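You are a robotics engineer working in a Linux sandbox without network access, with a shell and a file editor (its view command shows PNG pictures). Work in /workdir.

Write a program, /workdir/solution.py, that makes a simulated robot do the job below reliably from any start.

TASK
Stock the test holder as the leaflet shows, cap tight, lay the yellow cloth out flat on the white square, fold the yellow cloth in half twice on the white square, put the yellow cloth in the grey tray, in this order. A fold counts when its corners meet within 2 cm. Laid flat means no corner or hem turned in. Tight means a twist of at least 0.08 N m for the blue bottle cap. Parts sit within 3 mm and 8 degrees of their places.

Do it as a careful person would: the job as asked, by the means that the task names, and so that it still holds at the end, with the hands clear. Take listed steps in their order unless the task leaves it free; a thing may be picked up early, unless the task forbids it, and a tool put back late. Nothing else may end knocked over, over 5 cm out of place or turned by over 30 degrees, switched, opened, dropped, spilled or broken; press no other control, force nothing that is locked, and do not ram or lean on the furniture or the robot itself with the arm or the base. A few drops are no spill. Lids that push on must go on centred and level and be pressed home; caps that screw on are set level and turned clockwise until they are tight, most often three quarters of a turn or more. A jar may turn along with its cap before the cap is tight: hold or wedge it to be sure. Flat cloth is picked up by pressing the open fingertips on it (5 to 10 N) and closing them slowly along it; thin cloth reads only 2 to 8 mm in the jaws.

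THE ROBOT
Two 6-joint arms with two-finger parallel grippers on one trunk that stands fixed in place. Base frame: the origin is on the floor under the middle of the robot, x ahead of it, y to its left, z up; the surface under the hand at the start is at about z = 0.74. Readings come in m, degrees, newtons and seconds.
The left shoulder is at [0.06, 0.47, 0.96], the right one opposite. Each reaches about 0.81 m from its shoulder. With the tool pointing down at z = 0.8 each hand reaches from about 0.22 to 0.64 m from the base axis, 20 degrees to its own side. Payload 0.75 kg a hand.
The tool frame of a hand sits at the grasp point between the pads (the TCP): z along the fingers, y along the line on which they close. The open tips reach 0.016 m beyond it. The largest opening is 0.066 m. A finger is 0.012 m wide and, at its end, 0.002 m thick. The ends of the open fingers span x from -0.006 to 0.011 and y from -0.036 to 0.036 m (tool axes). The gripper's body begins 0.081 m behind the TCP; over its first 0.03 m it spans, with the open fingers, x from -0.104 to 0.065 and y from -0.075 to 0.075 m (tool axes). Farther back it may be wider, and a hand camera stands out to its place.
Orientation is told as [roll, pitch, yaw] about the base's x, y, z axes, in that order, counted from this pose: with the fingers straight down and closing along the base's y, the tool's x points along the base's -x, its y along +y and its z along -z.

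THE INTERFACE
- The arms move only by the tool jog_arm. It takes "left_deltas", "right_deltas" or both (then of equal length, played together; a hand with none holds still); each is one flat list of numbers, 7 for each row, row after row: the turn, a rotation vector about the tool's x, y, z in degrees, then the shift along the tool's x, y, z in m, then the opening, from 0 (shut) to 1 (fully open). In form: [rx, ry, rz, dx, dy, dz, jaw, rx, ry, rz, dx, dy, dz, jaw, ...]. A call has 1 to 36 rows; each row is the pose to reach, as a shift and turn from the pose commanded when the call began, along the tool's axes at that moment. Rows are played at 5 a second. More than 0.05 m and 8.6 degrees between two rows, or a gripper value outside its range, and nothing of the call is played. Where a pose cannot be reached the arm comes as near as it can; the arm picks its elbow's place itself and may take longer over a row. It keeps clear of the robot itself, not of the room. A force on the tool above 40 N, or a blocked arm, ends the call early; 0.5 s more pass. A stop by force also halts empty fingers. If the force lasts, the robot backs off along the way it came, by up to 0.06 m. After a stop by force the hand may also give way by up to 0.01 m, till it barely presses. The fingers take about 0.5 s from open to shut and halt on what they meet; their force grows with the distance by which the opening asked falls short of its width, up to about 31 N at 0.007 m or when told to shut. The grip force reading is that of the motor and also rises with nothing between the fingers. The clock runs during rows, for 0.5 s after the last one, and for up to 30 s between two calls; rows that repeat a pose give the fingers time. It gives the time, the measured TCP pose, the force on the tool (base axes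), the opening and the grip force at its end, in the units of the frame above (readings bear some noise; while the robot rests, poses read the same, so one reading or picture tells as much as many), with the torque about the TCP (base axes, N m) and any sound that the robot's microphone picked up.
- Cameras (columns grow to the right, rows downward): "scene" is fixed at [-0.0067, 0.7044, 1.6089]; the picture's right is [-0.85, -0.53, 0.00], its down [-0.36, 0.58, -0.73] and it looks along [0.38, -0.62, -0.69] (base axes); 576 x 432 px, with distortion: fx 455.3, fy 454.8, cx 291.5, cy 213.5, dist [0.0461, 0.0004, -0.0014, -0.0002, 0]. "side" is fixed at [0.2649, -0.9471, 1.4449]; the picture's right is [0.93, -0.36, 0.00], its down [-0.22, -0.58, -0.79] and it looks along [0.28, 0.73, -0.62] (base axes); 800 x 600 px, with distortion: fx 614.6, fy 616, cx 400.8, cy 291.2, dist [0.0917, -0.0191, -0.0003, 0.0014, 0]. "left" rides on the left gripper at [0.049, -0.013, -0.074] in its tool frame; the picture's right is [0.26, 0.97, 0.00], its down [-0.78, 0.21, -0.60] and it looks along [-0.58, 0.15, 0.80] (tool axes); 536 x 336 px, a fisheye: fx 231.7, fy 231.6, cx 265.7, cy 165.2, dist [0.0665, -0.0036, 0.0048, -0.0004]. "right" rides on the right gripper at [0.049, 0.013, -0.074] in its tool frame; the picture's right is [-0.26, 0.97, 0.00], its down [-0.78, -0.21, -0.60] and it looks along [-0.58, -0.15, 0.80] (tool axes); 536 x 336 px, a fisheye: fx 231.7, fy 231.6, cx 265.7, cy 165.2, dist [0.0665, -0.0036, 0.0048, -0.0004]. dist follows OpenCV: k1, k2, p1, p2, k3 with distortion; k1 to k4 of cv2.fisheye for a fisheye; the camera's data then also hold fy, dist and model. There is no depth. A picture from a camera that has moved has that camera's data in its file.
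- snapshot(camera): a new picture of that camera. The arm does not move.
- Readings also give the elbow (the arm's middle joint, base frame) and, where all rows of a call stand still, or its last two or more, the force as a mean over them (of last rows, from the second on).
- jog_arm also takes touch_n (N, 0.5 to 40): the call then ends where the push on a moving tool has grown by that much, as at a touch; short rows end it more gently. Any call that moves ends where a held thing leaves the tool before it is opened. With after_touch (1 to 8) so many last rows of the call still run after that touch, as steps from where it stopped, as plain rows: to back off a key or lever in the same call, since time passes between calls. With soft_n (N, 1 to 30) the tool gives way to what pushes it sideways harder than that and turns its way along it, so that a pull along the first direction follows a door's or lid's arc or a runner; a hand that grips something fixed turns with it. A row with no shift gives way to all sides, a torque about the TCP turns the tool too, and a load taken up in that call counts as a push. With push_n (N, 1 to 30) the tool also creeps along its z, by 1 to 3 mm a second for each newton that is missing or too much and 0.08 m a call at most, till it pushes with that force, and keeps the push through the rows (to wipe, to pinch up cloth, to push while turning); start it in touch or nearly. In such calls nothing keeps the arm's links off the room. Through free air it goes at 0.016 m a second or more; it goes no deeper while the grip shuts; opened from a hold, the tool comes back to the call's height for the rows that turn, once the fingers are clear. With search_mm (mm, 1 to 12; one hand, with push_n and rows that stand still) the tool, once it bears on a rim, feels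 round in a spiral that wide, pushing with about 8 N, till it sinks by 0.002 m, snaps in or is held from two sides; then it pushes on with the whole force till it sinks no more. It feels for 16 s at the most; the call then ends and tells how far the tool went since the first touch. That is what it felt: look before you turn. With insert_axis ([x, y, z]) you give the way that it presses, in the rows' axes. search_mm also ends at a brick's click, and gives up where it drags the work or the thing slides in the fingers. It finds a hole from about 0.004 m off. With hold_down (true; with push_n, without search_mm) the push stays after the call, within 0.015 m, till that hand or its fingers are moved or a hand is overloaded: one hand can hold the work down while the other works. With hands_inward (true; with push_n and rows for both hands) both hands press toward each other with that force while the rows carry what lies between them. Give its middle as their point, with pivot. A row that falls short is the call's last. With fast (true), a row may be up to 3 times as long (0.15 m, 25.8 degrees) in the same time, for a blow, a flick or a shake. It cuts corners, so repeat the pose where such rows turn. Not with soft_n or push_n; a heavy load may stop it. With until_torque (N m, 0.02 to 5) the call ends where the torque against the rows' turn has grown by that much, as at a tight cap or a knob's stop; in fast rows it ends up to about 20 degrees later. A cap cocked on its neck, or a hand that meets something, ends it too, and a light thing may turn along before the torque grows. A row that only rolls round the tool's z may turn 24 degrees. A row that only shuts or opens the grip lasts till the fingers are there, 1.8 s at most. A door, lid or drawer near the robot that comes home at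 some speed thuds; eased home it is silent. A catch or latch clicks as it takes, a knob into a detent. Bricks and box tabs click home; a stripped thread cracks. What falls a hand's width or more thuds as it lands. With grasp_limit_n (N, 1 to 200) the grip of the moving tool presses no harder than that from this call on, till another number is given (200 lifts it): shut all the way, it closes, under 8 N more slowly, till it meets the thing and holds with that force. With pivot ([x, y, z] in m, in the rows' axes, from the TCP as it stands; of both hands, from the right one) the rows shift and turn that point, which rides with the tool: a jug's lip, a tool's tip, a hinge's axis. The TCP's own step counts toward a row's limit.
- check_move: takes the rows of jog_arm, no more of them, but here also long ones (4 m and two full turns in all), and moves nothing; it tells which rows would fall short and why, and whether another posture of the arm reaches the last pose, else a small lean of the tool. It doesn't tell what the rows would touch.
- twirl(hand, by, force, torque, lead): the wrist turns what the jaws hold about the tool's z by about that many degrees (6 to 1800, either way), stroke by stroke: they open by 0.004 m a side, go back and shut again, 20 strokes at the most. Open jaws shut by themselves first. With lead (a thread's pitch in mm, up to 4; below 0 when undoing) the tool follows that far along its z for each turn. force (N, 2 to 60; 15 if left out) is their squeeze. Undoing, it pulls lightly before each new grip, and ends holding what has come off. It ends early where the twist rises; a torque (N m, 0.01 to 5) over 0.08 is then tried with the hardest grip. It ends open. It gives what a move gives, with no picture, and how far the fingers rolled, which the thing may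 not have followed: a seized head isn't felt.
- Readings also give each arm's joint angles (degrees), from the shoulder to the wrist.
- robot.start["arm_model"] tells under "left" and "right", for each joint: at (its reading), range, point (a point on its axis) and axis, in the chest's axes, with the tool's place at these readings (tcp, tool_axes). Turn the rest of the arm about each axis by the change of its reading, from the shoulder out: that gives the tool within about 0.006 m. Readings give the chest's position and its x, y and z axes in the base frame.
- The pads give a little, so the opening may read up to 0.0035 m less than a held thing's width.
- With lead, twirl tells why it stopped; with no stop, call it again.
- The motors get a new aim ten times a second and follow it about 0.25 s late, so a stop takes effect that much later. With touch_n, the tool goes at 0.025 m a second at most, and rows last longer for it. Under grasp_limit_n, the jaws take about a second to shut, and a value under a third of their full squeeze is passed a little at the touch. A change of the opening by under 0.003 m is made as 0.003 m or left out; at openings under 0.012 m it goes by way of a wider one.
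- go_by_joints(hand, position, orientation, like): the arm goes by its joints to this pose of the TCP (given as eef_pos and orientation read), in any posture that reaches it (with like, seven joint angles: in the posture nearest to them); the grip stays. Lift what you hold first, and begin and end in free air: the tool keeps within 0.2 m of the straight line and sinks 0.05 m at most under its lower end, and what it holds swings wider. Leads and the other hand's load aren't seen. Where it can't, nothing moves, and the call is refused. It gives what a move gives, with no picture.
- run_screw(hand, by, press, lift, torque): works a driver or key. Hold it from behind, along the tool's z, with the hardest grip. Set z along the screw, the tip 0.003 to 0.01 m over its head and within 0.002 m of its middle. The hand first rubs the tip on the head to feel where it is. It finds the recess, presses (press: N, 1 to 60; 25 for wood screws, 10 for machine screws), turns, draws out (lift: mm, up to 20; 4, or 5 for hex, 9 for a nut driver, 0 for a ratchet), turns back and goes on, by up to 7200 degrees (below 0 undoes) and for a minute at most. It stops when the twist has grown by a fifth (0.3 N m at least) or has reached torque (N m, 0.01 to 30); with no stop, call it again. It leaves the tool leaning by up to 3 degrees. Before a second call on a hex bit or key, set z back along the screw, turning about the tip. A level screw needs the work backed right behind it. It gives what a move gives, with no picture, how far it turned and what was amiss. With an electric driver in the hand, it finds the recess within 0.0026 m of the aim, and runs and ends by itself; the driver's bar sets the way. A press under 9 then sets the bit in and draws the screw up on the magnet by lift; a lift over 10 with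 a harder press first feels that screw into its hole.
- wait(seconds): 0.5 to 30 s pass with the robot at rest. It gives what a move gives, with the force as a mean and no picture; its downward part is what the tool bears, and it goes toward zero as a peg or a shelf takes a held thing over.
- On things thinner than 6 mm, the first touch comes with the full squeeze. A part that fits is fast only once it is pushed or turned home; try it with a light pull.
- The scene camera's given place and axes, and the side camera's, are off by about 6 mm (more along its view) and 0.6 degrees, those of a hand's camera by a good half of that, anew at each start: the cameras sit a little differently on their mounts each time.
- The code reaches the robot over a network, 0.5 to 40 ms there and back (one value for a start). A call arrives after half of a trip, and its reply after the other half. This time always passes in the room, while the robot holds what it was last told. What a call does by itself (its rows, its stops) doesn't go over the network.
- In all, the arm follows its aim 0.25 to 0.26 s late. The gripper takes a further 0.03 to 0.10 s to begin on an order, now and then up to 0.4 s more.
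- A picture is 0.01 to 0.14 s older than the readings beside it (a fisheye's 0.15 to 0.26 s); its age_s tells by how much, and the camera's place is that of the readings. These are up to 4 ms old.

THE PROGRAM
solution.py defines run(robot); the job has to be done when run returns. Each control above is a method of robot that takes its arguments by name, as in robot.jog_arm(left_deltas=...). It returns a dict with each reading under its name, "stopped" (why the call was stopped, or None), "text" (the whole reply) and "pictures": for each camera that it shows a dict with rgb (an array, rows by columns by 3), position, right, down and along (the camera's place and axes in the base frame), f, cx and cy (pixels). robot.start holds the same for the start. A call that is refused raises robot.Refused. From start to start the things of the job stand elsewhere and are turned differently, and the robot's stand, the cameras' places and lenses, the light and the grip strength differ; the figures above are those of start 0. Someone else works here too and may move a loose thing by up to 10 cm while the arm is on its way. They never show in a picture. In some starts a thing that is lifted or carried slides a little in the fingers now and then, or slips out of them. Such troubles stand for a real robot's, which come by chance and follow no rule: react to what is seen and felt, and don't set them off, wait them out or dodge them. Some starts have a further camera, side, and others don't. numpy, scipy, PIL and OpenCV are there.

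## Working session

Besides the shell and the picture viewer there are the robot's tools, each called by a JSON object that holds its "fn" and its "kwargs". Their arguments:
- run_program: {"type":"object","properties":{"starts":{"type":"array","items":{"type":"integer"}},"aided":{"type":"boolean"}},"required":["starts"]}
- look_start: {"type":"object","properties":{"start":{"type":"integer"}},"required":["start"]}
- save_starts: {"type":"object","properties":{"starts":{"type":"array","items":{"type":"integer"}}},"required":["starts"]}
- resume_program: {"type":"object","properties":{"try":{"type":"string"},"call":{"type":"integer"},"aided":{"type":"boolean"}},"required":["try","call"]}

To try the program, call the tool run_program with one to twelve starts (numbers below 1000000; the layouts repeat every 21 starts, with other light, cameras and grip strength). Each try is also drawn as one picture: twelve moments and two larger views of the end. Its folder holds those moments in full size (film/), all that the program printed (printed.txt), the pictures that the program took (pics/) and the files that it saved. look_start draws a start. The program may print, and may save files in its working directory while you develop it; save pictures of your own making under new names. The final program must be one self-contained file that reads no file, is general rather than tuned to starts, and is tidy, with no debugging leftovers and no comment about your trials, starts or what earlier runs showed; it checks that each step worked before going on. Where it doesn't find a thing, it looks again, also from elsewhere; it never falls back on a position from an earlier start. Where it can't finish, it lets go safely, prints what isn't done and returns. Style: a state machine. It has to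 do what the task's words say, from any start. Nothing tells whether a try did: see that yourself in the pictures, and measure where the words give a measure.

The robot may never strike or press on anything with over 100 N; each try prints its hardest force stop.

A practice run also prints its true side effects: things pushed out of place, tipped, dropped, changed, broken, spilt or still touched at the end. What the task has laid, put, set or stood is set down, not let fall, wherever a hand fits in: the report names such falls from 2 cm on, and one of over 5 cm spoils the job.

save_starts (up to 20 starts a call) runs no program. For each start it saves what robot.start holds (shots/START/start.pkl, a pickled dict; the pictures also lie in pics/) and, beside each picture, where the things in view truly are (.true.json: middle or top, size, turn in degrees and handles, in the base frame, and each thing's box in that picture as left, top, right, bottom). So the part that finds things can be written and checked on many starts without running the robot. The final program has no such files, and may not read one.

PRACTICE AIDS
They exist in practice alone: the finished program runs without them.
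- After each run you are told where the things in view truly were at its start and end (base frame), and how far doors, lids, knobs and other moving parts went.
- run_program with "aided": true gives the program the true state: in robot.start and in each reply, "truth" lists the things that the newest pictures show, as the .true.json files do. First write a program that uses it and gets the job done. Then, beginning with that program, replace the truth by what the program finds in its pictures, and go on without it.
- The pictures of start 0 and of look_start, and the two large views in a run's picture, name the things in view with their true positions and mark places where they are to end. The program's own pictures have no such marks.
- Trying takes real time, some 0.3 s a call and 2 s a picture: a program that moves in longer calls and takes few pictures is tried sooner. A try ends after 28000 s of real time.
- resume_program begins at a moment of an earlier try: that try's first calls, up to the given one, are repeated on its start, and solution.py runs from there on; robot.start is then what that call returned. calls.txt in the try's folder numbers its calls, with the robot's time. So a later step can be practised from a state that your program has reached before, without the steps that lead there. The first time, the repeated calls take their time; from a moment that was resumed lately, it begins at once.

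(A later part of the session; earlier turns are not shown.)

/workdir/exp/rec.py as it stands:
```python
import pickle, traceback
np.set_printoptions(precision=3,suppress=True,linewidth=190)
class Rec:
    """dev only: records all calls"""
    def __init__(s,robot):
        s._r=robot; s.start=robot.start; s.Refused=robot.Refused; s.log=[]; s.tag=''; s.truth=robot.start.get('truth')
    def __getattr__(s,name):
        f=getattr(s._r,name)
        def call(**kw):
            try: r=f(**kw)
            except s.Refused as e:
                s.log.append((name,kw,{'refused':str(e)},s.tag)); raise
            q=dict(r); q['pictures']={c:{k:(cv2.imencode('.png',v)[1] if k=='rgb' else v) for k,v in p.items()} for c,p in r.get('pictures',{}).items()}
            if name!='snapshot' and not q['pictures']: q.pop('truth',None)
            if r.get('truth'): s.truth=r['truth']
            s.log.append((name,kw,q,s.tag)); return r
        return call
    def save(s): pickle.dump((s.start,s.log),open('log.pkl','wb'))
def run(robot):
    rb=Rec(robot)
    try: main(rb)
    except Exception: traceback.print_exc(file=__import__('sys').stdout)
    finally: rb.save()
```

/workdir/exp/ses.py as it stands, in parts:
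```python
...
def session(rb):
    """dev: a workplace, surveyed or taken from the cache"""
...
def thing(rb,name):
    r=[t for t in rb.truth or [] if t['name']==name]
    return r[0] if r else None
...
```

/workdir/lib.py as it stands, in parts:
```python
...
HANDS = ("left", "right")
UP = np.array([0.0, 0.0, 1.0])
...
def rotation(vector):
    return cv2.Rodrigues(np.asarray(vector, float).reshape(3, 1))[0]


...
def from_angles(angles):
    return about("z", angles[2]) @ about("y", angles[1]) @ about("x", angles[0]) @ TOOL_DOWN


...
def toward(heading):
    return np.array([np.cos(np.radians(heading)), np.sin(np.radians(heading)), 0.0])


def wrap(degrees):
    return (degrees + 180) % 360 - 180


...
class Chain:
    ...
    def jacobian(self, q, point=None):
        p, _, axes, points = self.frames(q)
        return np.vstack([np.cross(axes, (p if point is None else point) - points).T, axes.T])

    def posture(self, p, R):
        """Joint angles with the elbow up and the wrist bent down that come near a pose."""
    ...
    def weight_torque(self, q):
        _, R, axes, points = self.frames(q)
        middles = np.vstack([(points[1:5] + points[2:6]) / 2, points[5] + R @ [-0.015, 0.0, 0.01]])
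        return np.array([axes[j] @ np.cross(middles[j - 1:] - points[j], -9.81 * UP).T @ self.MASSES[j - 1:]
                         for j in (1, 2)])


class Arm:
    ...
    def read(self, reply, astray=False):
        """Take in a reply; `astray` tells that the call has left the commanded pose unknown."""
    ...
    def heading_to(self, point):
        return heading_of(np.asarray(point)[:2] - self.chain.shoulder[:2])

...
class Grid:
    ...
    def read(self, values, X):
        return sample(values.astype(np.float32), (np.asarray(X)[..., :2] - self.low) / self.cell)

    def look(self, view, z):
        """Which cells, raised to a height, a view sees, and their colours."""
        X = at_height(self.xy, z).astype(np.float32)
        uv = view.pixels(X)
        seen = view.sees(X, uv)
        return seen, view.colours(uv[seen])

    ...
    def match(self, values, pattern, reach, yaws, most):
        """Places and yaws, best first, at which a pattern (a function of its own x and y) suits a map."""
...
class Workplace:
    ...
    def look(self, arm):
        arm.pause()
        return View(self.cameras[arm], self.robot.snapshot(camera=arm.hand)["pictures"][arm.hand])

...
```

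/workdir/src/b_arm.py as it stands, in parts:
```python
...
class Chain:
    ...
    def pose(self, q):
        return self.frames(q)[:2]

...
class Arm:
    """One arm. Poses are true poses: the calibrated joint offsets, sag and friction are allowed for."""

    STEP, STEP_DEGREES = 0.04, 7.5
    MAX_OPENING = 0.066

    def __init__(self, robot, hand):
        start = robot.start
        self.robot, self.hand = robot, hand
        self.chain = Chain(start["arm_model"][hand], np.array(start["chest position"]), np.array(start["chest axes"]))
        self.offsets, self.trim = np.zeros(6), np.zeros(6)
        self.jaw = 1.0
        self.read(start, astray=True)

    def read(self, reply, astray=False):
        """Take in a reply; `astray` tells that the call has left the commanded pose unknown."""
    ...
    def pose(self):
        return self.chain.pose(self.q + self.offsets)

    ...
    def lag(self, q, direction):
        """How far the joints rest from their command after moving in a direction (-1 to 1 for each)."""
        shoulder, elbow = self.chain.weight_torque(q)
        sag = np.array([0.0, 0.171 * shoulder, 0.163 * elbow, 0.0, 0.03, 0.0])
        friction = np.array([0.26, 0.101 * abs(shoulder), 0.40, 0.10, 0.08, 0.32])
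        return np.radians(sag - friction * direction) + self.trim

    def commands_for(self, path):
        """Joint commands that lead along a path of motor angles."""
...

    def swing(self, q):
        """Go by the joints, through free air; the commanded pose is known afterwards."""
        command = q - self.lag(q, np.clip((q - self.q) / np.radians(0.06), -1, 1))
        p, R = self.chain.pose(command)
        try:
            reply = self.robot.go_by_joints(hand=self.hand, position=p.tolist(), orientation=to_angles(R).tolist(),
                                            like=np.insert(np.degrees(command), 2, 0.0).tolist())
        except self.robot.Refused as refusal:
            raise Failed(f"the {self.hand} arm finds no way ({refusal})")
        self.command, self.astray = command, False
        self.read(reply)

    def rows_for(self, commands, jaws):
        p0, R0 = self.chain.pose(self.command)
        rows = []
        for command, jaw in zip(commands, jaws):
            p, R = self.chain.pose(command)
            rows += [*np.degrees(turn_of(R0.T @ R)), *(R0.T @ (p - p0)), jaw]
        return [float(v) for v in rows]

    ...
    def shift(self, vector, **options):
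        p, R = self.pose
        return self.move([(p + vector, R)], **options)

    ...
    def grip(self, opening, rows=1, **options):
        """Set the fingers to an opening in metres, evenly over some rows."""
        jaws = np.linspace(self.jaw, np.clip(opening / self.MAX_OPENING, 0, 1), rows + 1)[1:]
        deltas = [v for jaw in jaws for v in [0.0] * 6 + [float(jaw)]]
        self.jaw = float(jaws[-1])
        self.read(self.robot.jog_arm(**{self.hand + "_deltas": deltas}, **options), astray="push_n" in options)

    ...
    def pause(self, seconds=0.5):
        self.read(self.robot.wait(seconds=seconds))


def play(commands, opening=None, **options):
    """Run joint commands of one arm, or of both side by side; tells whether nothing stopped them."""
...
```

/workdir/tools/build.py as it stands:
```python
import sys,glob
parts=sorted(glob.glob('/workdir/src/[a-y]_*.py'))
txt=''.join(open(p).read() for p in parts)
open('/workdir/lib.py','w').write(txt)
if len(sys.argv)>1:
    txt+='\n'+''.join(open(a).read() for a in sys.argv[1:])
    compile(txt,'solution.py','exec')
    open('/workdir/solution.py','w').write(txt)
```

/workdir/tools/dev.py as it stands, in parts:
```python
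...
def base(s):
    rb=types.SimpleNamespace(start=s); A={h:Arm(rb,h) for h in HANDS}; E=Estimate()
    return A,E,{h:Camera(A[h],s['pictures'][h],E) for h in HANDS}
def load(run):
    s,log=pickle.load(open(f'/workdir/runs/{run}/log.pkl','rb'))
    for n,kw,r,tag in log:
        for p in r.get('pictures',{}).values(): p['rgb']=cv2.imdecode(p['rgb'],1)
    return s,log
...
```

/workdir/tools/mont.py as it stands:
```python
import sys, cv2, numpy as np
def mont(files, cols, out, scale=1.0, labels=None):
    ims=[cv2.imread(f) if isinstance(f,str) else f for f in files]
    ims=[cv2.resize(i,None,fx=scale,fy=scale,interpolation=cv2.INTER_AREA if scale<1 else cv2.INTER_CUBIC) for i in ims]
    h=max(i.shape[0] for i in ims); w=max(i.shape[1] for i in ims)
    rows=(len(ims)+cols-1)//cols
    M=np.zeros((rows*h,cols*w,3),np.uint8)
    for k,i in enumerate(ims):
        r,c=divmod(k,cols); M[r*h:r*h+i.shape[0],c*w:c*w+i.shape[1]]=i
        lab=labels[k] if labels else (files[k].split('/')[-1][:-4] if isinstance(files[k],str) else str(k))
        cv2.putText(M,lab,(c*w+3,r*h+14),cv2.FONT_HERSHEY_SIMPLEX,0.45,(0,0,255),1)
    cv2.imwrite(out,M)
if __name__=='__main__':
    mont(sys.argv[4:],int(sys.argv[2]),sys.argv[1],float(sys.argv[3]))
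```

```bash
cd /workdir && cat > tools/stiff.py <<'E'
import sys; sys.path.insert(0,'/workdir/tools')
from dev import *
rows={}
for run in ['012_start3','012_start21','012_start26']:
    s,log=load(run); A,E,C=base(s); cmd={h:None for h in HANDS}; D=[]
    for n,kw,r,tag in log:
        if 't' not in r: continue
        for h,a in A.items():
            a.read(r)
            if n=='go_by_joints' and kw['hand']==h: cmd[h]=(np.array(kw['position']),from_angles(kw['orientation']))
            if n=='jog_arm' and h+'_deltas' in kw and cmd[h] is not None:
                d=np.array(kw[h+'_deltas'][-7:]); p,R=cmd[h]; cmd[h]=(p+R@d[3:6],R@rotation(np.radians(d[:3])))
                if r['stopped'] or 'push_n' in kw: cmd[h]=None
            if cmd[h] is not None and n in('wait',) and h=='right':
                qc=a.chain.posture(*cmd[h])
                if qc is None: continue
                w=np.r_[a.force,r[h+'_torque']]; tau=a.chain.jacobian(a.q).T@w
                D.append(np.r_[np.degrees(a.q-qc),tau,a.chain.weight_torque(a.q)])
    D=np.array(D); print(run,len(D))
    for j in range(6):
        X=np.c_[D[:,6+j],np.ones(len(D))]
        if j in(1,2): X=np.c_[X,D[:,11+j]]
        c,res,*_=np.linalg.lstsq(X,D[:,j],rcond=None); print('  joint',j,'deg/Nm,offset,sag',c.round(3),'std',D[:,j].std().round(3),'resid',(D[:,j]-X@c).std().round(3),'tau std',D[:,6+j].std().round(3), 'ratio',(D[:,j].std()/D[:,6+j].std()).round(2))
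print([k for k in r]); 
for n,kw,r,tag in log:
    if n=='wait': print(r['text']); break
E
python3 tools/stiff.py
```

```text
012_start3 37
  joint 0 deg/Nm,offset,sag [ 0.43 -0.04] std 0.204 resid 0.179 tau std 0.222 ratio 0.92
  joint 1 deg/Nm,offset,sag [0.33 0.71 0.03] std 0.607 resid 0.486 tau std 1.127 ratio 0.54
  joint 2 deg/Nm,offset,sag [ 0.19 -0.41  0.3 ] std 0.407 resid 0.242 tau std 1.57 ratio 0.26
  joint 3 deg/Nm,offset,sag [-0.16  0.01] std 0.143 resid 0.14 tau std 0.161 ratio 0.88
  joint 4 deg/Nm,offset,sag [-0.02 -0.12] std 0.229 resid 0.228 tau std 1.004 ratio 0.23
  joint 5 deg/Nm,offset,sag [2.42 0.02] std 0.26 resid 0.198 tau std 0.07 ratio 3.73
012_start21 39
  joint 0 deg/Nm,offset,sag [ 0.28 -0.03] std 0.16 resid 0.146 tau std 0.237 ratio 0.68
  joint 1 deg/Nm,offset,sag [ 0.32 -0.1   0.13] std 0.638 resid 0.481 tau std 1.107 ratio 0.58
  joint 2 deg/Nm,offset,sag [0.24 0.36 0.03] std 0.469 resid 0.318 tau std 1.425 ratio 0.33
  joint 3 deg/Nm,offset,sag [0.01 0.01] std 0.149 resid 0.149 tau std 0.136 ratio 1.09
  joint 4 deg/Nm,offset,sag [-0.01  0.01] std 0.222 resid 0.222 tau std 0.948 ratio 0.23
  joint 5 deg/Nm,offset,sag [2.56 0.01] std 0.265 resid 0.207 tau std 0.064 ratio 4.11
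012_start26 37
  joint 0 deg/Nm,offset,sag [0.96 0.02] std 0.241 resid 0.166 tau std 0.182 ratio 1.33
  joint 1 deg/Nm,offset,sag [0.34 0.38 0.07] std 0.588 resid 0.443 tau std 1.046 ratio 0.56
  joint 2 deg/Nm,offset,sag [ 0.2   0.51 -0.03] std 0.366 resid 0.246 tau std 1.364 ratio 0.27
  joint 3 deg/Nm,offset,sag [-0.54 -0.  ] std 0.138 resid 0.12 tau std 0.126 ratio 1.09
  joint 4 deg/Nm,offset,sag [-0.02  0.07] std 0.198 resid 0.197 tau std 0.963 ratio 0.21
  joint 5 deg/Nm,offset,sag [3.1 0. ] std 0.232 resid 0.158 tau std 0.055 ratio 4.23
['stopped', 'text', 'taken', 'truth', 'pictures']
t: 4.2
left_eef_pos: [0.4002, 0.3799, 1.0297]
left_orientation: [0.2, 0.0, -15.1]
left_wrist_force: [5.8, -2.8, 1.6]
left_mean force: [6.35, -2.65, 1.68]
left_torque: [-0.02, 0.09, 0.13]
left_opening: 0.066
left_gripper_force: 0.0
left_joint angles: [15.0, -1.1, 0.0, 97.2, -0.2, 83.9, -0.1]
left_elbow: [0.1119, 0.456, 1.2609]
right_eef_pos: [0.3598, -0.5197, 0.9993]
right_orientation: [-0.1, 0.1, -9.9]
right_wrist_force: [1.1, 0.5, 2.3]
right_mean force: [0.86, 0.74, 2.49]
right_torque: [-0.02, 0.07, -0.09]
right_opening: 0.066
right_gripper_force: 0.1
right_joint angles: [-9.4, -9.0, 0.0, 111.8, -0.1, 77.4, 0.5]
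right_elbow: [0.0722, -0.472, 1.2662]
chest position: [-0.0001, -0.0, 0.9603]
chest axes: [[1.0, 0.0, 0.0], [0.0, 1.0, 0.0], [0.0, 0.0, 1.0]]
```

```bash
cd /workdir && python3 - <<'E'
import re
p='src/b_arm.py'; s=open(p).read()
s=s.replace('''    MAX_OPENING = 0.066

''','''    MAX_OPENING = 0.066
    GIVE = np.radians([0.25, 0.25, 0.25, 1.0, 1.0, 3.7])

''')
s=s.replace("self.offsets, self.trim = np.zeros(6), np.zeros(6)","self.offsets, self.push = np.zeros(6), np.zeros(3)")
s=s.replace("return np.radians(sag - friction * direction) + self.trim","return np.radians(sag - friction * direction) - self.GIVE * (self.push @ self.chain.jacobian(q)[:3])")
open(p,'w').write(s)
E
cat > exp/e5.py <<'E'
def extra(a): return [l for l in a.reply['text'].split('\n') if not re.match(r'(t:|left_|right_|chest)',l)]
def main(rb):
    W=session(rb); a=W.arms[1]; a.swing(a.q); W.look(a)
    def state(l):
        c,b=thing(rb,'blue bottle cap'),thing(rb,'cleaner bottle')
        print(l,a.reply['t'],'roll',round(np.degrees(a.q[5]),1),'lag',np.degrees(a.q-a.command).round(2),'p',(a.pose[0]*1e3).round(1),'F',a.force,'T',a.reply['right_torque'],'cap',c['yaw'],c['foot_top_z'],c['tilt'],'bottle',b['yaw'],b['centre'],'rel',wrap(c['yaw']-b['yaw']),a.opening,a.reply['stopped'],extra(a)[1:])
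    def go(q): play({a:a.commands_for([q])})
    def roll(to):
        n=int(np.ceil(abs(to-np.degrees(a.command[5]))/20)); c=np.linspace(a.command,np.r_[a.command[:5],np.radians(to)],n+1)[1:]
        r=rb.jog_arm(right_deltas=a.rows_for(c,[a.jaw]*n)); a.command=c[-1]; a.read(r)
    state('start')
    a.shift(-UP*0.009,step=0.004); state('down'); q=a.q.copy()
    a.push=-UP*6; go(q); state('push6')
    for k in range(4): roll(40*(k+1)); state('turn')
    a.push=0*UP; q[5]=a.q[5]; go(q); state('ease')
    a.grip(0.034); state('open'); roll(-160); state('back'); a.grip(0.0,rows=2); state('shut')
    q[5]=a.q[5]; a.push=-UP*6; go(q); state('push6')
    for k in range(4): roll(-160+40*(k+1)); state('turn6')
    q[5]=a.q[5]; a.push=-UP*14; go(q); state('push14')
    for k in range(4): roll(40*(k+1)); state('turn14')
    for k in range(3): a.pause(); state('wait')
    a.push=0*UP; q[5]=a.q[5]; go(q); state('ease')
    a.grip(0.04); state('open'); a.shift(UP*0.05,step=0.02); W.look(a); state('end')
E
python3 tools/build.py exp/rec.py exp/ses.py exp/e5.py
```

```text
(no output)
```

{"fn": "resume_program", "kwargs": {"try": "013_start3", "call": 205, "aided": true}}

```text
start 3: the program ran to its end; ended at 273 s after 32 calls; force stops 0; side effects: none; picture: runs/015_start3/film.png
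truly, at the start (base frame, m): cleaner bottle middle [0.45, -0.081, 0.776], turned -176.0 degrees; black loupe middle [0.512, -0.114, 0.755], turned 139.0 degrees; orange brush middle [0.586, -0.102, 0.745], turned 160.0 degrees; green test cell middle [0.583, -0.276, 0.765], turned -158.0 degrees; green test cell middle [0.673, -0.412, 0.765], turned 40.0 degrees; green test cell middle [0.497, -0.253, 0.765], turned -17.0 degrees; blue bottle cap middle [0.584, -0.194, 0.747], turned -2.0 degrees; yellow cloth middle [0.344, -0.179, 0.759], its own corners [[0.311, -0.104, 0.741], [0.269, -0.196, 0.741], [0.311, -0.248, 0.742], [0.42, -0.181, 0.741]], 27% lying open; white square top [0.435, 0.09, 0.74], turned -90.0 degrees; grey tray top [0.382, -0.415, 0.743], turned -89.0 degrees; grey tray middle [0.382, -0.415, 0.751], turned -89.0 degrees; green safe speaker middle [0.347, -0.586, 0.756], turned -90.0 degrees; silver power switch middle [0.305, -0.586, 0.757], turned -90.0 degrees; green safe speaker middle [0.347, -0.622, 0.756], turned -90.0 degrees; silver power switch middle [0.305, -0.622, 0.757], turned -90.0 degrees; green safe speaker middle [0.347, -0.658, 0.756], turned -90.0 degrees
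truly, at the end (base frame, m): cleaner bottle middle [0.531, -0.394, 0.782], turned 8.0 degrees; black loupe middle [0.537, -0.441, 0.761], turned 60.0 degrees; orange brush middle [0.501, -0.441, 0.794], turned -84.0 degrees; green test cell middle [0.541, -0.491, 0.771], turned -177.0 degrees; green test cell middle [0.51, -0.475, 0.771], turned -112.0 degrees; green test cell middle [0.509, -0.509, 0.771], turned -106.0 degrees; blue bottle cap middle [0.531, -0.394, 0.816], turned -138.0 degrees; yellow cloth middle [0.344, -0.179, 0.759], its own corners [[0.311, -0.104, 0.741], [0.269, -0.196, 0.741], [0.311, -0.248, 0.742], [0.42, -0.181, 0.741]], 27% lying open; white square top [0.435, 0.09, 0.74], turned -90.0 degrees; grey tray top [0.382, -0.415, 0.743], turned -89.0 degrees; grey tray middle [0.382, -0.415, 0.751], turned -89.0 degrees; green safe speaker middle [0.347, -0.586, 0.756], turned -90.0 degrees; leaflet middle [0.809, -0.295, 0.873], turned -88.0 degrees; blue t-shirt middle [0.505, 0.417, 0.757], its own corners (two of the hem, then the upper outer ends) [[0.35, 0.239, 0.767], [0.602, 0.361, 0.796], [0.644, 0.41, 0.799], [0.304, 0.541, 0.744]], the middle of its top edge [0.587, 0.537, 0.757], 30% lying open; green safe speaker middle [0.347, -0.622, 0.756], turned -90.0 degrees; silver power switch middle [0.305, -0.586, 0.757], turned -90.0 degrees
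```

```bash
cd /workdir && cat runs/015_start3/out.txt
```

```text
start 3 bench 0.7377 [('cap', [0.582, -0.198, 0.744]), ('cell', [0.671, -0.416, 0.761]), ('cell', [0.581, -0.28, 0.761]), ('cell', [0.496, -0.256, 0.762]), ('loupe', [0.511, -0.117, 0.752]), ('brush', [0.586, -0.105, 0.742]), ('bottle', [0.45, -0.084, 0.774])]
start 244.6 roll -2.5 lag [-0.01  1.19  0.51  0.11 -0.07  0.02] p [ 528.3 -397.3  833.9] F [ 2.64  0.61 -0.5 ] T [-0.07, 0.07, -0.02] cap -21.0 [0.82, 0.835] 0 bottle 154.0 [0.531, -0.393, 0.782] rel -175.0 0.0237 None []
down 245.7 roll -2.5 lag [ 0.01  0.52 -0.05 -0.11  0.25 -0.02] p [ 528.6 -397.4  825.3] F [ 0.6 -1.   3.6] T [0.09, 0.13, 0.03] cap -21.0 [0.812, 0.827] 0 bottle 154.0 [0.531, -0.394, 0.782] rel -175.0 0.0237 None []
push6 246.5 roll -2.5 lag [ 0.01  0.54 -0.06 -0.06  0.09 -0.02] p [ 528.6 -397.4  825.2] F [2.9 0.4 4.7] T [0.01, 0.19, 0.02] cap -21.0 [0.812, 0.827] 0 bottle 154.0 [0.531, -0.394, 0.782] rel -175.0 0.0237 None []
turn 247.6 roll 39.1 lag [ 0.01  0.52  0.08  0.02 -0.07 -0.93] p [ 528.4 -397.2  824.8] F [6.5 0.6 7.7] T [-0.05, 0.21, 0.15] cap -62.0 [0.811, 0.826] 0 bottle 151.0 [0.531, -0.394, 0.782] rel 147.0 0.0237 None []
turn 248.5 roll 79.1 lag [ 0.05  0.47  0.16 -0.   -0.15 -0.9 ] p [ 528.2 -397.   824.8] F [1.  0.9 2.2] T [0.03, -0.08, 0.11] cap -102.0 [0.811, 0.826] 0 bottle 151.0 [0.531, -0.394, 0.782] rel 107.0 0.0237 None []
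turn 249.4 roll 119.4 lag [ 0.09  0.49  0.16 -0.03 -0.26 -0.59] p [ 528.4 -396.8  824.6] F [1.8 0.7 4.1] T [0.06, 0.03, 0.05] cap -142.0 [0.811, 0.826] 0 bottle 139.0 [0.53, -0.393, 0.782] rel 79.0 0.0237 None []
turn 250.5 roll 159.4 lag [ 0.09  0.5   0.19  0.02 -0.25 -0.61] p [ 528.1 -396.6  824.4] F [1.4 0.6 1.5] T [-0.07, 0.01, 0.13] cap 178.0 [0.811, 0.826] 1 bottle 131.0 [0.53, -0.393, 0.782] rel 47.0 0.0237 None []
ease 251.2 roll 159.5 lag [ 0.33  0.49  0.99  0.22 -0.21 -0.19] p [ 528.1 -396.6  824.6] F [-6.7 -0.8 -0.2] T [0.03, -0.15, 0.02] cap 178.0 [0.811, 0.826] 0 bottle 131.0 [0.53, -0.393, 0.782] rel 47.0 0.0237 None []
open 252.1 roll 159.5 lag [ 0.29  0.47  1.    0.21 -0.1  -0.2 ] p [ 527.7 -396.9  824.7] F [-7.93 -0.83  0.55] T [0.03, -0.06, 0.04] cap 178.0 [0.811, 0.826] 0 bottle 131.0 [0.531, -0.393, 0.782] rel 47.0 0.0337 None []
back 255.9 roll -159.3 lag [0.18 0.56 0.87 0.1  0.05 0.7 ] p [ 528.  -398.1  824.6] F [-7.3 -0.6  0.6] T [0.08, -0.08, -0.13] cap 178.0 [0.811, 0.826] 0 bottle 131.0 [0.531, -0.393, 0.782] rel 47.0 0.0337 None []
shut 257.0 roll -159.7 lag [ 0.2   0.58  0.79 -0.    0.1   0.29] p [ 528.3 -398.2  824.8] F [-5.99 -0.15  1.57] T [0.03, -0.11, -0.06] cap 178.0 [0.811, 0.826] 1 bottle 131.0 [0.531, -0.394, 0.782] rel 47.0 0.0235 None []
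push6 257.7 roll -159.8 lag [-0.13  1.26 -0.18 -0.15  0.24  0.23] p [ 528.3 -398.3  824.7] F [7.2 1.4 1.3] T [-0.03, 0.04, -0.02] cap 178.0 [0.811, 0.826] 1 bottle 131.0 [0.531, -0.394, 0.782] rel 47.0 0.0235 None []
turn6 258.8 roll -120.8 lag [-0.07  1.23 -0.05 -0.06 -0.05 -0.81] p [ 528.5 -397.4  824.3] F [8.  0.6 3.1] T [-0.13, 0.03, 0.13] cap 139.0 [0.81, 0.826] 1 bottle 121.0 [0.531, -0.394, 0.782] rel 18.0 0.0234 None []
turn6 259.7 roll -80.6 lag [-0.02  1.22 -0.   -0.05  0.02 -0.6 ] p [ 528.  -397.   824.2] F [4.5 1.3 1. ] T [0.03, -0.02, 0.09] cap 99.0 [0.81, 0.826] 1 bottle 98.0 [0.531, -0.394, 0.782] rel 1.0 0.0234 None []
turn6 260.6 roll -40.7 lag [ 0.02  1.24  0.02  0.02  0.02 -0.7 ] p [ 527.8 -396.5  824. ] F [6.1 1.5 0.7] T [0.07, 0.07, 0.05] cap 59.0 [0.81, 0.826] 1 bottle 62.0 [0.53, -0.393, 0.782] rel -3.0 0.0234 None []
turn6 261.6 roll -0.6 lag [ 0.04  1.17  0.18  0.   -0.27 -0.59] p [ 528.  -396.4  823.8] F [8.7 0.8 1.3] T [0.1, 0.06, 0.09] cap 20.0 [0.81, 0.826] 1 bottle 36.0 [0.53, -0.393, 0.782] rel -16.0 0.0234 None []
push14 262.3 roll -0.3 lag [ 0.37  0.25  0.3   0.13 -0.45 -0.  ] p [ 527.7 -396.5  823.7] F [2.1 1.5 3.6] T [0.03, -0.17, 0.05] cap 19.0 [0.81, 0.826] 1 bottle 36.0 [0.53, -0.393, 0.782] rel -17.0 0.0234 None []
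turn14 263.4 roll 39.0 lag [ 0.35  0.25  0.3   0.29 -0.38 -1.01] p [ 527.5 -396.3  823.7] F [-0.4  0.5  2.5] T [0.06, -0.24, 0.09] cap -20.0 [0.81, 0.826] 1 bottle 26.0 [0.53, -0.393, 0.782] rel -46.0 0.0234 None []
turn14 264.3 roll 79.0 lag [ 0.37  0.34  0.17  0.31 -0.36 -1.01] p [ 527.9 -396.1  823.5] F [-0.1  1.2  1.3] T [0.09, -0.14, 0.12] cap -59.0 [0.809, 0.825] 1 bottle 26.0 [0.53, -0.393, 0.782] rel -85.0 0.0232 None []
turn14 265.2 roll 118.9 lag [ 0.33  0.41  0.17  0.14 -0.46 -1.1 ] p [ 528.1 -396.8  822.9] F [-0.6 -0.6  2.3] T [0.02, -0.13, 0.11] cap -98.0 [0.809, 0.824] 0 bottle 25.0 [0.53, -0.393, 0.782] rel -123.0 0.023 None []
turn14 266.3 roll 159.2 lag [ 0.25  0.4   0.25  0.18 -0.52 -0.8 ] p [ 527.9 -397.4  822.6] F [2.6 0.9 1.9] T [0.03, 0.01, 0.09] cap -138.0 [0.809, 0.824] 0 bottle 8.0 [0.53, -0.394, 0.782] rel -146.0 0.023 None []
wait 267.3 roll 159.4 lag [ 0.25  0.41  0.24  0.18 -0.53 -0.6 ] p [ 527.9 -397.4  822.5] F [4.01 1.16 3.72] T [0.07, 0.05, 0.11] cap -139.0 [0.809, 0.824] 0 bottle 8.0 [0.53, -0.394, 0.782] rel -147.0 0.023 None []
wait 268.3 roll 159.4 lag [ 0.25  0.41  0.26  0.18 -0.53 -0.6 ] p [ 527.9 -397.4  822.5] F [3.82 1.28 4.44] T [0.03, 0.09, 0.12] cap -139.0 [0.809, 0.824] 0 bottle 8.0 [0.53, -0.394, 0.782] rel -147.0 0.023 None []
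wait 269.4 roll 159.4 lag [ 0.25  0.39  0.29  0.18 -0.56 -0.6 ] p [ 527.8 -397.5  822.5] F [3.49 1.59 4.64] T [0.05, 0.08, 0.11] cap -139.0 [0.809, 0.824] 0 bottle 8.0 [0.53, -0.394, 0.782] rel -147.0 0.023 None []
ease 270.1 roll 159.6 lag [ 0.17  1.99  1.1   0.07 -0.22 -0.14] p [ 527.4 -397.9  823.1] F [ 1.4  1.3 -4.5] T [0.04, 0.06, 0.07] cap -138.0 [0.809, 0.825] 1 bottle 8.0 [0.53, -0.394, 0.782] rel -146.0 0.0231 None []
open 271.0 roll 159.6 lag [ 0.16  1.98  0.97  0.19 -0.22 -0.13] p [ 528.1 -397.5  823.8] F [-0.16  0.1  -4.38] T [-0.03, -0.04, 0.02] cap -138.0 [0.809, 0.824] 0 bottle 8.0 [0.531, -0.394, 0.782] rel -146.0 0.04 None []
end 273.1 roll 159.6 lag [ 0.07  1.92  0.88 -0.26 -0.14 -0.11] p [ 528.4 -399.   873. ] F [-0.24  0.03 -3.79] T [0.03, -0.05, 0.05] cap -138.0 [0.809, 0.824] 0 bottle 8.0 [0.531, -0.394, 0.782] rel -146.0 0.04 None []
```

```bash
cd /workdir && python3 - <<'E'
import re
p='src/b_arm.py'; s=open(p).read()
s=s.replace("GIVE = np.radians([0.25, 0.25, 0.25, 1.0, 1.0, 3.7])","GIVE = np.radians([0.4, 0.4, 0.3, 1.0, 1.0, 5.7])")
s=s.replace("self.offsets, self.push = np.zeros(6), np.zeros(3)","self.offsets = np.zeros(6)")
s=s.replace(" - self.GIVE * (self.push @ self.chain.jacobian(q)[:3])","")
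s=s.replace('''    def swing(self, q):''','''    def command_to_push(self, q, force):
        """The joint command with which the tool, held up at some motor angles, pushes with a force."""
        torque = np.asarray(force) @ self.chain.jacobian(q)[:3]
        return q - self.lag(q, np.clip(torque / 0.3, -1, 1)) + self.GIVE * torque

    def swing(self, q):''')
open(p,'w').write(s)
p='exp/e5.py'; s=open(p).read()
i=s.index("    state('start')")
s=s[:i]+'''    def push(f):
        q[5]=a.q[5]; play({a:[a.command_to_push(q,-UP*f)]}); a.pause(); state('push%d'%f)
    a.shift(-UP*0.009,step=0.004); state('down'); q=a.q.copy()
    for f in (3,6,10,14,10): push(f)
    for k in range(2): roll(80*(k+1)); a.pause(); state('turn')
    for stroke in range(2):
        q=a.q.copy(); push(0); a.grip(0.034); roll(-160); state('back'); a.grip(0.0,rows=2); push(14)
        for k in range(8):
            roll(-160+40*(k+1)); a.pause(); state('turn')
    q=a.q.copy(); push(0)
    a.grip(0.04); state('open'); a.shift(UP*0.05,step=0.02); W.look(a); state('end')
'''
open(p,'w').write(s)
E
python3 tools/build.py exp/rec.py exp/ses.py exp/e5.py
```

```text
(no output)
```

{"fn": "resume_program", "kwargs": {"try": "013_start3", "call": 205, "aided": true}}

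```text
start 3: the program ran to its end; ended at 314 s after 71 calls; force stops 0; side effects: none; picture: runs/016_start3/film.png
truly, at the start (base frame, m): cleaner bottle middle [0.45, -0.081, 0.776], turned -176.0 degrees; black loupe middle [0.512, -0.114, 0.755], turned 139.0 degrees; orange brush middle [0.586, -0.102, 0.745], turned 160.0 degrees; green test cell middle [0.583, -0.276, 0.765], turned -158.0 degrees; green test cell middle [0.673, -0.412, 0.765], turned 40.0 degrees; green test cell middle [0.497, -0.253, 0.765], turned -17.0 degrees; blue bottle cap middle [0.584, -0.194, 0.747], turned -2.0 degrees; yellow cloth middle [0.344, -0.179, 0.759], its own corners [[0.311, -0.104, 0.741], [0.269, -0.196, 0.741], [0.311, -0.248, 0.742], [0.42, -0.181, 0.741]], 27% lying open; white square top [0.435, 0.09, 0.74], turned -90.0 degrees; grey tray top [0.382, -0.415, 0.743], turned -89.0 degrees; grey tray middle [0.382, -0.415, 0.751], turned -89.0 degrees; green safe speaker middle [0.347, -0.586, 0.756], turned -90.0 degrees; silver power switch middle [0.305, -0.586, 0.757], turned -90.0 degrees; green safe speaker middle [0.347, -0.622, 0.756], turned -90.0 degrees; silver power switch middle [0.305, -0.622, 0.757], turned -90.0 degrees; green safe speaker middle [0.347, -0.658, 0.756], turned -90.0 degrees
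truly, at the end (base frame, m): cleaner bottle middle [0.531, -0.393, 0.782], turned -173.0 degrees; black loupe middle [0.537, -0.441, 0.761], turned 60.0 degrees; orange brush middle [0.501, -0.441, 0.794], turned -84.0 degrees; green test cell middle [0.541, -0.491, 0.771], turned -177.0 degrees; green test cell middle [0.51, -0.475, 0.771], turned -112.0 degrees; green test cell middle [0.509, -0.509, 0.771], turned -106.0 degrees; blue bottle cap middle [0.531, -0.393, 0.815], turned -93.0 degrees; yellow cloth middle [0.344, -0.179, 0.759], its own corners [[0.311, -0.104, 0.741], [0.269, -0.196, 0.741], [0.311, -0.248, 0.742], [0.42, -0.181, 0.741]], 27% lying open; white square top [0.435, 0.09, 0.74], turned -90.0 degrees; grey tray top [0.382, -0.415, 0.743], turned -89.0 degrees; grey tray middle [0.382, -0.415, 0.751], turned -89.0 degrees; green safe speaker middle [0.347, -0.586, 0.756], turned -90.0 degrees; leaflet middle [0.809, -0.295, 0.873], turned -88.0 degrees; blue t-shirt middle [0.505, 0.417, 0.757], its own corners (two of the hem, then the upper outer ends) [[0.35, 0.239, 0.767], [0.602, 0.361, 0.796], [0.644, 0.41, 0.799], [0.304, 0.541, 0.744]], the middle of its top edge [0.587, 0.537, 0.757], 30% lying open; green safe speaker middle [0.347, -0.622, 0.756], turned -90.0 degrees; silver power switch middle [0.305, -0.586, 0.757], turned -90.0 degrees
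```

```bash
cd /workdir && cat runs/016_start3/out.txt | sed 's/None \[\]//'
```

```text
start 3 bench 0.7377 [('cap', [0.582, -0.198, 0.744]), ('cell', [0.671, -0.416, 0.761]), ('cell', [0.581, -0.28, 0.761]), ('cell', [0.496, -0.256, 0.762]), ('loupe', [0.511, -0.117, 0.752]), ('brush', [0.586, -0.105, 0.742]), ('bottle', [0.45, -0.084, 0.774])]
down 245.7 roll -2.5 lag [ 0.02  0.52 -0.03 -0.1   0.19 -0.02] p [ 528.7 -397.3  825.2] F [ 0.9 -0.9  3.1] T [0.09, 0.11, 0.03] cap -21.0 [0.812, 0.827] 0 bottle 154.0 [0.531, -0.394, 0.782] rel -175.0 0.0237 
push3 247.5 roll -2.5 lag [-0.   -0.06 -0.12  0.02 -0.09 -0.  ] p [ 528.9 -397.3  825. ] F [ 1.94  0.24 10.53] T [-0.01, 0.17, 0.05] cap -21.0 [0.812, 0.827] 0 bottle 154.0 [0.531, -0.394, 0.782] rel -175.0 0.0237 
push6 249.2 roll -2.5 lag [-0.01 -0.63 -0.35  0.04 -0.11 -0.  ] p [ 528.9 -397.4  824.9] F [-0.65 -0.01 13.46] T [-0.04, -0.05, 0.01] cap -21.0 [0.812, 0.827] 0 bottle 154.0 [0.531, -0.394, 0.782] rel -175.0 0.0237 
push10 250.9 roll -2.5 lag [-0.02 -1.39 -0.66  0.07 -0.18 -0.  ] p [ 529.1 -397.4  824.8] F [-1.02 -0.29 20.03] T [-0.02, -0.08, 0.04] cap -20.0 [0.811, 0.827] 0 bottle 154.0 [0.531, -0.393, 0.782] rel -174.0 0.0237 
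push14 252.6 roll -2.5 lag [ 0.02 -2.01 -1.1   0.08  0.    0.03] p [ 528.8 -397.2  824.2] F [-5.08 -1.04 24.68] T [-0.03, -0.09, 0.05] cap -20.0 [0.811, 0.827] 0 bottle 154.0 [0.531, -0.394, 0.782] rel -174.0 0.0237 
push10 254.3 roll -2.5 lag [ 0.02 -1.26 -0.78  0.04 -0.02 -0.  ] p [ 528.9 -397.2  824.3] F [-2.83 -0.52 19.8 ] T [-0.01, -0.12, 0.02] cap -20.0 [0.811, 0.827] 0 bottle 154.0 [0.531, -0.394, 0.782] rel -174.0 0.0237 
turn 256.9 roll 79.5 lag [ 0.02 -1.23 -0.68  0.08 -0.28 -0.5 ] p [ 529.1 -397.2  823.6] F [ 2.06  0.55 19.62] T [-0.09, -0.1, 0.1] cap -102.0 [0.811, 0.826] 0 bottle 154.0 [0.531, -0.394, 0.782] rel 104.0 0.0237 
turn 259.3 roll 159.5 lag [ 0.03 -1.12 -0.71  0.08 -0.32 -0.46] p [ 529.  -397.   822.9] F [ 0.83 -0.34 17.9 ] T [-0.03, -0.03, 0.12] cap 178.0 [0.81, 0.825] 0 bottle 154.0 [0.531, -0.394, 0.782] rel 24.0 0.0237 
push0 261.0 roll 159.6 lag [ 0.05  1.09  0.5  -0.1   0.06  0.05] p [ 528.9 -397.   823.4] F [2.63 0.14 0.4 ] T [0.1, 0.0, 0.12] cap 178.0 [0.81, 0.826] 0 bottle 154.0 [0.531, -0.394, 0.782] rel 24.0 0.0237 
back 265.6 roll -159.3 lag [ 0.06  1.05  0.59  0.01 -0.06  0.73] p [ 528.8 -396.5  823.2] F [ 1.8  0.3 -1.4] T [-0.05, 0.05, -0.04] cap 178.0 [0.81, 0.825] 0 bottle 154.0 [0.531, -0.394, 0.782] rel 24.0 0.0337 
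push14 269.0 roll -159.7 lag [-0.04 -1.97 -0.88  0.04 -0.26  0.01] p [ 528.5 -397.6  820.3] F [-0.79 -0.9  22.27] T [-0.05, -0.08, 0.01] cap -176.0 [0.81, 0.825] 0 bottle 154.0 [0.531, -0.394, 0.782] rel 30.0 0.023 
turn 270.9 roll -120.4 lag [ 0.02 -1.86 -0.9  -0.07 -0.3  -0.39] p [ 528.5 -397.4  819.5] F [-2.24 -0.21 22.27] T [0.0, -0.17, 0.16] cap 146.0 [0.81, 0.825] 0 bottle 154.0 [0.531, -0.394, 0.782] rel -8.0 0.0228 
turn 272.8 roll -80.3 lag [ 0.04 -1.84 -0.8  -0.08 -0.5  -0.29] p [ 528.6 -397.2  818.9] F [ 1.71  0.08 22.03] T [-0.07, -0.08, 0.09] cap 106.0 [0.809, 0.825] 0 bottle 154.0 [0.531, -0.394, 0.782] rel -48.0 0.0228 
turn 274.8 roll -40.6 lag [ 0.02 -1.79 -0.81  0.01 -0.5  -0.58] p [ 528.5 -397.1  818.5] F [ 0.44  0.07 21.62] T [-0.03, 0.02, 0.12] cap 66.0 [0.809, 0.824] 0 bottle 154.0 [0.53, -0.394, 0.782] rel -88.0 0.0228 
turn 276.7 roll -0.2 lag [ 0.04 -1.73 -0.85 -0.09 -0.4  -0.19] p [ 528.4 -397.4  818.2] F [-1.97 -0.3  20.19] T [0.03, -0.13, 0.13] cap 26.0 [0.809, 0.824] 1 bottle 154.0 [0.53, -0.393, 0.782] rel -128.0 0.0228 
turn 278.6 roll 40.0 lag [ 0.03 -1.49 -1.18 -0.05 -0.06  0.01] p [ 528.7 -397.4  817.7] F [-2.84 -0.99 20.37] T [0.05, -0.11, 0.13] cap -14.0 [0.808, 0.824] 0 bottle 153.0 [0.53, -0.393, 0.782] rel -167.0 0.0228 
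turn 280.5 roll 79.7 lag [ 0.03 -1.43 -1.2   0.   -0.16 -0.31] p [ 528.9 -397.2  817.3] F [-0.64 -0.57 21.46] T [0.07, -0.16, 0.11] cap -54.0 [0.808, 0.823] 0 bottle 152.0 [0.53, -0.393, 0.782] rel 154.0 0.0228 
turn 282.4 roll 119.5 lag [ 0.02 -1.44 -1.14  0.09 -0.2  -0.5 ] p [ 528.6 -397.   817.1] F [ 4.66  0.58 22.43] T [0.02, 0.01, 0.14] cap -93.0 [0.808, 0.823] 0 bottle 132.0 [0.53, -0.393, 0.782] rel 135.0 0.0228 
turn 284.6 roll 159.5 lag [ 0.06 -1.46 -1.03 -0.01 -0.29 -0.5 ] p [ 528.2 -397.1  816.8] F [ 5.33  0.3  21.81] T [-0.03, 0.02, 0.17] cap -133.0 [0.808, 0.823] 0 bottle 115.0 [0.53, -0.393, 0.782] rel 112.0 0.0228 
push0 286.3 roll 159.5 lag [ 0.    1.07  0.49  0.01  0.11 -0.  ] p [ 528.  -397.1  817.4] F [-1.72  0.21  1.56] T [0.12, 0.04, 0.0] cap -133.0 [0.808, 0.823] 0 bottle 115.0 [0.531, -0.393, 0.782] rel 112.0 0.023 
back 290.9 roll -159.1 lag [ 0.    1.05  0.51 -0.27 -0.18  0.92] p [ 529.1 -397.7  817.5] F [ 3.4  0.2 -0.4] T [0.06, 0.05, -0.08] cap -133.0 [0.808, 0.823] 0 bottle 115.0 [0.531, -0.394, 0.782] rel 112.0 0.0339 
push14 293.8 roll -159.8 lag [-0.01 -2.21 -0.96 -0.05 -0.36 -0.  ] p [ 529.3 -397.3  816.7] F [-0.54 -0.72 25.56] T [-0.13, 0.1, 0.13] cap -133.0 [0.808, 0.823] 0 bottle 115.0 [0.53, -0.393, 0.782] rel 112.0 0.023 
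turn 295.7 roll -120.0 lag [ 0.02 -2.17 -1.01 -0.18 -0.18 -0.01] p [ 529.  -397.6  816.6] F [-1.17 -0.44 24.75] T [-0.02, -0.12, 0.08] cap -173.0 [0.808, 0.823] 0 bottle 91.0 [0.53, -0.393, 0.782] rel 96.0 0.023 
turn 297.6 roll -80.2 lag [ 0.   -2.13 -1.05 -0.18  0.01 -0.22] p [ 528.5 -397.7  816.4] F [-0.09 -0.4  26.04] T [0.05, 0.12, 0.13] cap 147.0 [0.808, 0.823] 0 bottle 62.0 [0.53, -0.393, 0.782] rel 85.0 0.023 
turn 299.5 roll -40.4 lag [ 0.04 -2.11 -1.05 -0.17  0.13 -0.36] p [ 528.1 -397.5  816.3] F [-4.8  -1.09 25.75] T [0.02, -0.02, 0.15] cap 107.0 [0.808, 0.823] 0 bottle 26.0 [0.53, -0.393, 0.782] rel 81.0 0.0231 
turn 301.6 roll -0.3 lag [ 0.04 -2.08 -1.07  0.03  0.16 -0.31] p [ 528.  -397.   816.1] F [ 0.24 -0.23 27.1 ] T [0.13, 0.19, 0.09] cap 67.0 [0.807, 0.823] 1 bottle -13.0 [0.53, -0.393, 0.782] rel 80.0 0.0231 
turn 303.5 roll 39.5 lag [ 0.1  -2.09 -1.1   0.13  0.12 -0.49] p [ 528.2 -396.2  816.3] F [-2.37 -0.21 25.94] T [0.13, 0.15, 0.13] cap 27.0 [0.807, 0.823] 1 bottle -53.0 [0.531, -0.393, 0.782] rel 80.0 0.0231 
turn 305.4 roll 79.2 lag [ 0.14 -2.08 -1.11  0.15  0.02 -0.79] p [ 528.5 -395.8  816.3] F [-1.52 -0.41 26.04] T [0.02, -0.09, 0.17] cap -13.0 [0.808, 0.823] 0 bottle -93.0 [0.53, -0.393, 0.782] rel 80.0 0.0231 
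turn 307.3 roll 119.4 lag [ 0.11 -2.05 -1.13  0.11 -0.1  -0.6 ] p [ 528.9 -396.1  816.2] F [ 0.62  0.13 26.5 ] T [-0.03, 0.06, 0.2] cap -53.0 [0.808, 0.823] 0 bottle -133.0 [0.53, -0.393, 0.782] rel 80.0 0.0231 
turn 309.4 roll 159.7 lag [ 0.12 -2.06 -1.12 -0.07 -0.2  -0.3 ] p [ 529.2 -396.5  816.2] F [ 1.84  0.11 26.58] T [0.01, 0.02, 0.15] cap -93.0 [0.807, 0.823] 1 bottle -172.0 [0.53, -0.393, 0.782] rel 79.0 0.0231 
push0 311.2 roll 159.7 lag [0.01 1.05 0.5  0.09 0.05 0.03] p [ 529.2 -396.1  817. ] F [3.9  0.42 1.08] T [-0.04, 0.17, -0.04] cap -93.0 [0.808, 0.823] 0 bottle -173.0 [0.531, -0.393, 0.782] rel 80.0 0.0231 
open 312.3 roll 159.7 lag [ 0.    1.02  0.54 -0.08 -0.03  0.02] p [ 529.4 -396.7  817.1] F [3.   0.33 0.2 ] T [0.04, 0.06, -0.01] cap -93.0 [0.808, 0.823] 0 bottle -173.0 [0.531, -0.393, 0.782] rel 80.0 0.04 
end 314.4 roll 159.6 lag [-0.05  2.02  0.85 -0.06 -0.04  0.28] p [ 529.1 -396.6  865.7] F [ 0.73  0.46 -3.81] T [-0.01, -0.03, -0.09] cap -93.0 [0.808, 0.823] 0 bottle -173.0 [0.531, -0.393, 0.782] rel 80.0 0.04 
```

```bash
cd /workdir && grep -n "290.9\|293.8\|292\." runs/016_start3/calls.txt; python3 - <<'E'
p='/workdir/exp/e5.py'; s=open(p).read()
i=s.index("    def push(f):")
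s=s[:i]+'''    def twist():
        T=[]
        for k in range(8): a.pause(); T.append(a.reply['right_torque'][2])
        print('     twist',np.mean(T).round(3),np.std(T).round(3))
    def push(f,side=0):
        q[5]=a.q[5]; play({a:[a.command_to_push(q,-UP*f+toward(a.heading_to(a.pose[0])+90)*side)]}); a.pause(); state('push%d %d'%(f,side))
    a.jaw=0.034/0.066; q=a.q.copy(); roll(-165); twist(); roll(-150); twist(); a.grip(0.0,rows=2); at=-150
    for f,side in ((6,0),(6,2),(6,4),(6,7)):
        push(f,side)
        for k in range(2):
            at+=38; roll(at); state('turn')
        twist()
    push(0)
    a.grip(0.04); state('open'); a.shift(UP*0.05,step=0.02); W.look(a); state('end')
'''
open(p,'w').write(s)
E
python3 tools/build.py exp/rec.py exp/ses.py exp/e5.py
```

```text
251:251 290.9 s jog_arm
252:252 292.0 s jog_arm
253:253 292.7 s jog_arm
254:254 293.8 s wait
```

{"fn": "resume_program", "kwargs": {"try": "016_start3", "call": 251, "aided": true}}

```text
start 3: the program ran to its end; ended at 365 s after 77 calls; force stops 0; side effects: none; picture: runs/017_start3/film.png
truly, at the start (base frame, m): cleaner bottle middle [0.45, -0.081, 0.776], turned -176.0 degrees; black loupe middle [0.512, -0.114, 0.755], turned 139.0 degrees; orange brush middle [0.586, -0.102, 0.745], turned 160.0 degrees; green test cell middle [0.583, -0.276, 0.765], turned -158.0 degrees; green test cell middle [0.673, -0.412, 0.765], turned 40.0 degrees; green test cell middle [0.497, -0.253, 0.765], turned -17.0 degrees; blue bottle cap middle [0.584, -0.194, 0.747], turned -2.0 degrees; yellow cloth middle [0.344, -0.179, 0.759], its own corners [[0.311, -0.104, 0.741], [0.269, -0.196, 0.741], [0.311, -0.248, 0.742], [0.42, -0.181, 0.741]], 27%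 lying open; white square top [0.435, 0.09, 0.74], turned -90.0 degrees; grey tray top [0.382, -0.415, 0.743], turned -89.0 degrees; grey tray middle [0.382, -0.415, 0.751], turned -89.0 degrees; green safe speaker middle [0.347, -0.586, 0.756], turned -90.0 degrees; silver power switch middle [0.305, -0.586, 0.757], turned -90.0 degrees; green safe speaker middle [0.347, -0.622, 0.756], turned -90.0 degrees; silver power switch middle [0.305, -0.622, 0.757], turned -90.0 degrees; green safe speaker middle [0.347, -0.658, 0.756], turned -90.0 degrees
truly, at the end (base frame, m): cleaner bottle middle [0.531, -0.394, 0.782], turned -108.0 degrees; black loupe middle [0.537, -0.441, 0.761], turned 60.0 degrees; orange brush middle [0.501, -0.441, 0.794], turned -84.0 degrees; green test cell middle [0.541, -0.491, 0.771], turned -177.0 degrees; green test cell middle [0.51, -0.475, 0.771], turned -112.0 degrees; green test cell middle [0.509, -0.509, 0.771], turned -106.0 degrees; blue bottle cap middle [0.531, -0.394, 0.815], turned -79.0 degrees; yellow cloth middle [0.344, -0.179, 0.759], its own corners [[0.311, -0.104, 0.741], [0.269, -0.196, 0.741], [0.311, -0.248, 0.742], [0.42, -0.181, 0.741]], 27% lying open; white square top [0.435, 0.09, 0.74], turned -90.0 degrees; grey tray top [0.382, -0.415, 0.743], turned -89.0 degrees; grey tray middle [0.382, -0.415, 0.751], turned -89.0 degrees; green safe speaker middle [0.347, -0.586, 0.756], turned -90.0 degrees; leaflet middle [0.809, -0.295, 0.873], turned -88.0 degrees; blue t-shirt middle [0.505, 0.417, 0.757], its own corners (two of the hem, then the upper outer ends) [[0.35, 0.239, 0.767], [0.602, 0.361, 0.796], [0.644, 0.41, 0.799], [0.304, 0.541, 0.744]], the middle of its top edge [0.587, 0.537, 0.757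], 30% lying open; green safe speaker middle [0.347, -0.622, 0.756], turned -90.0 degrees; silver power switch middle [0.305, -0.586, 0.757], turned -90.0 degrees
```

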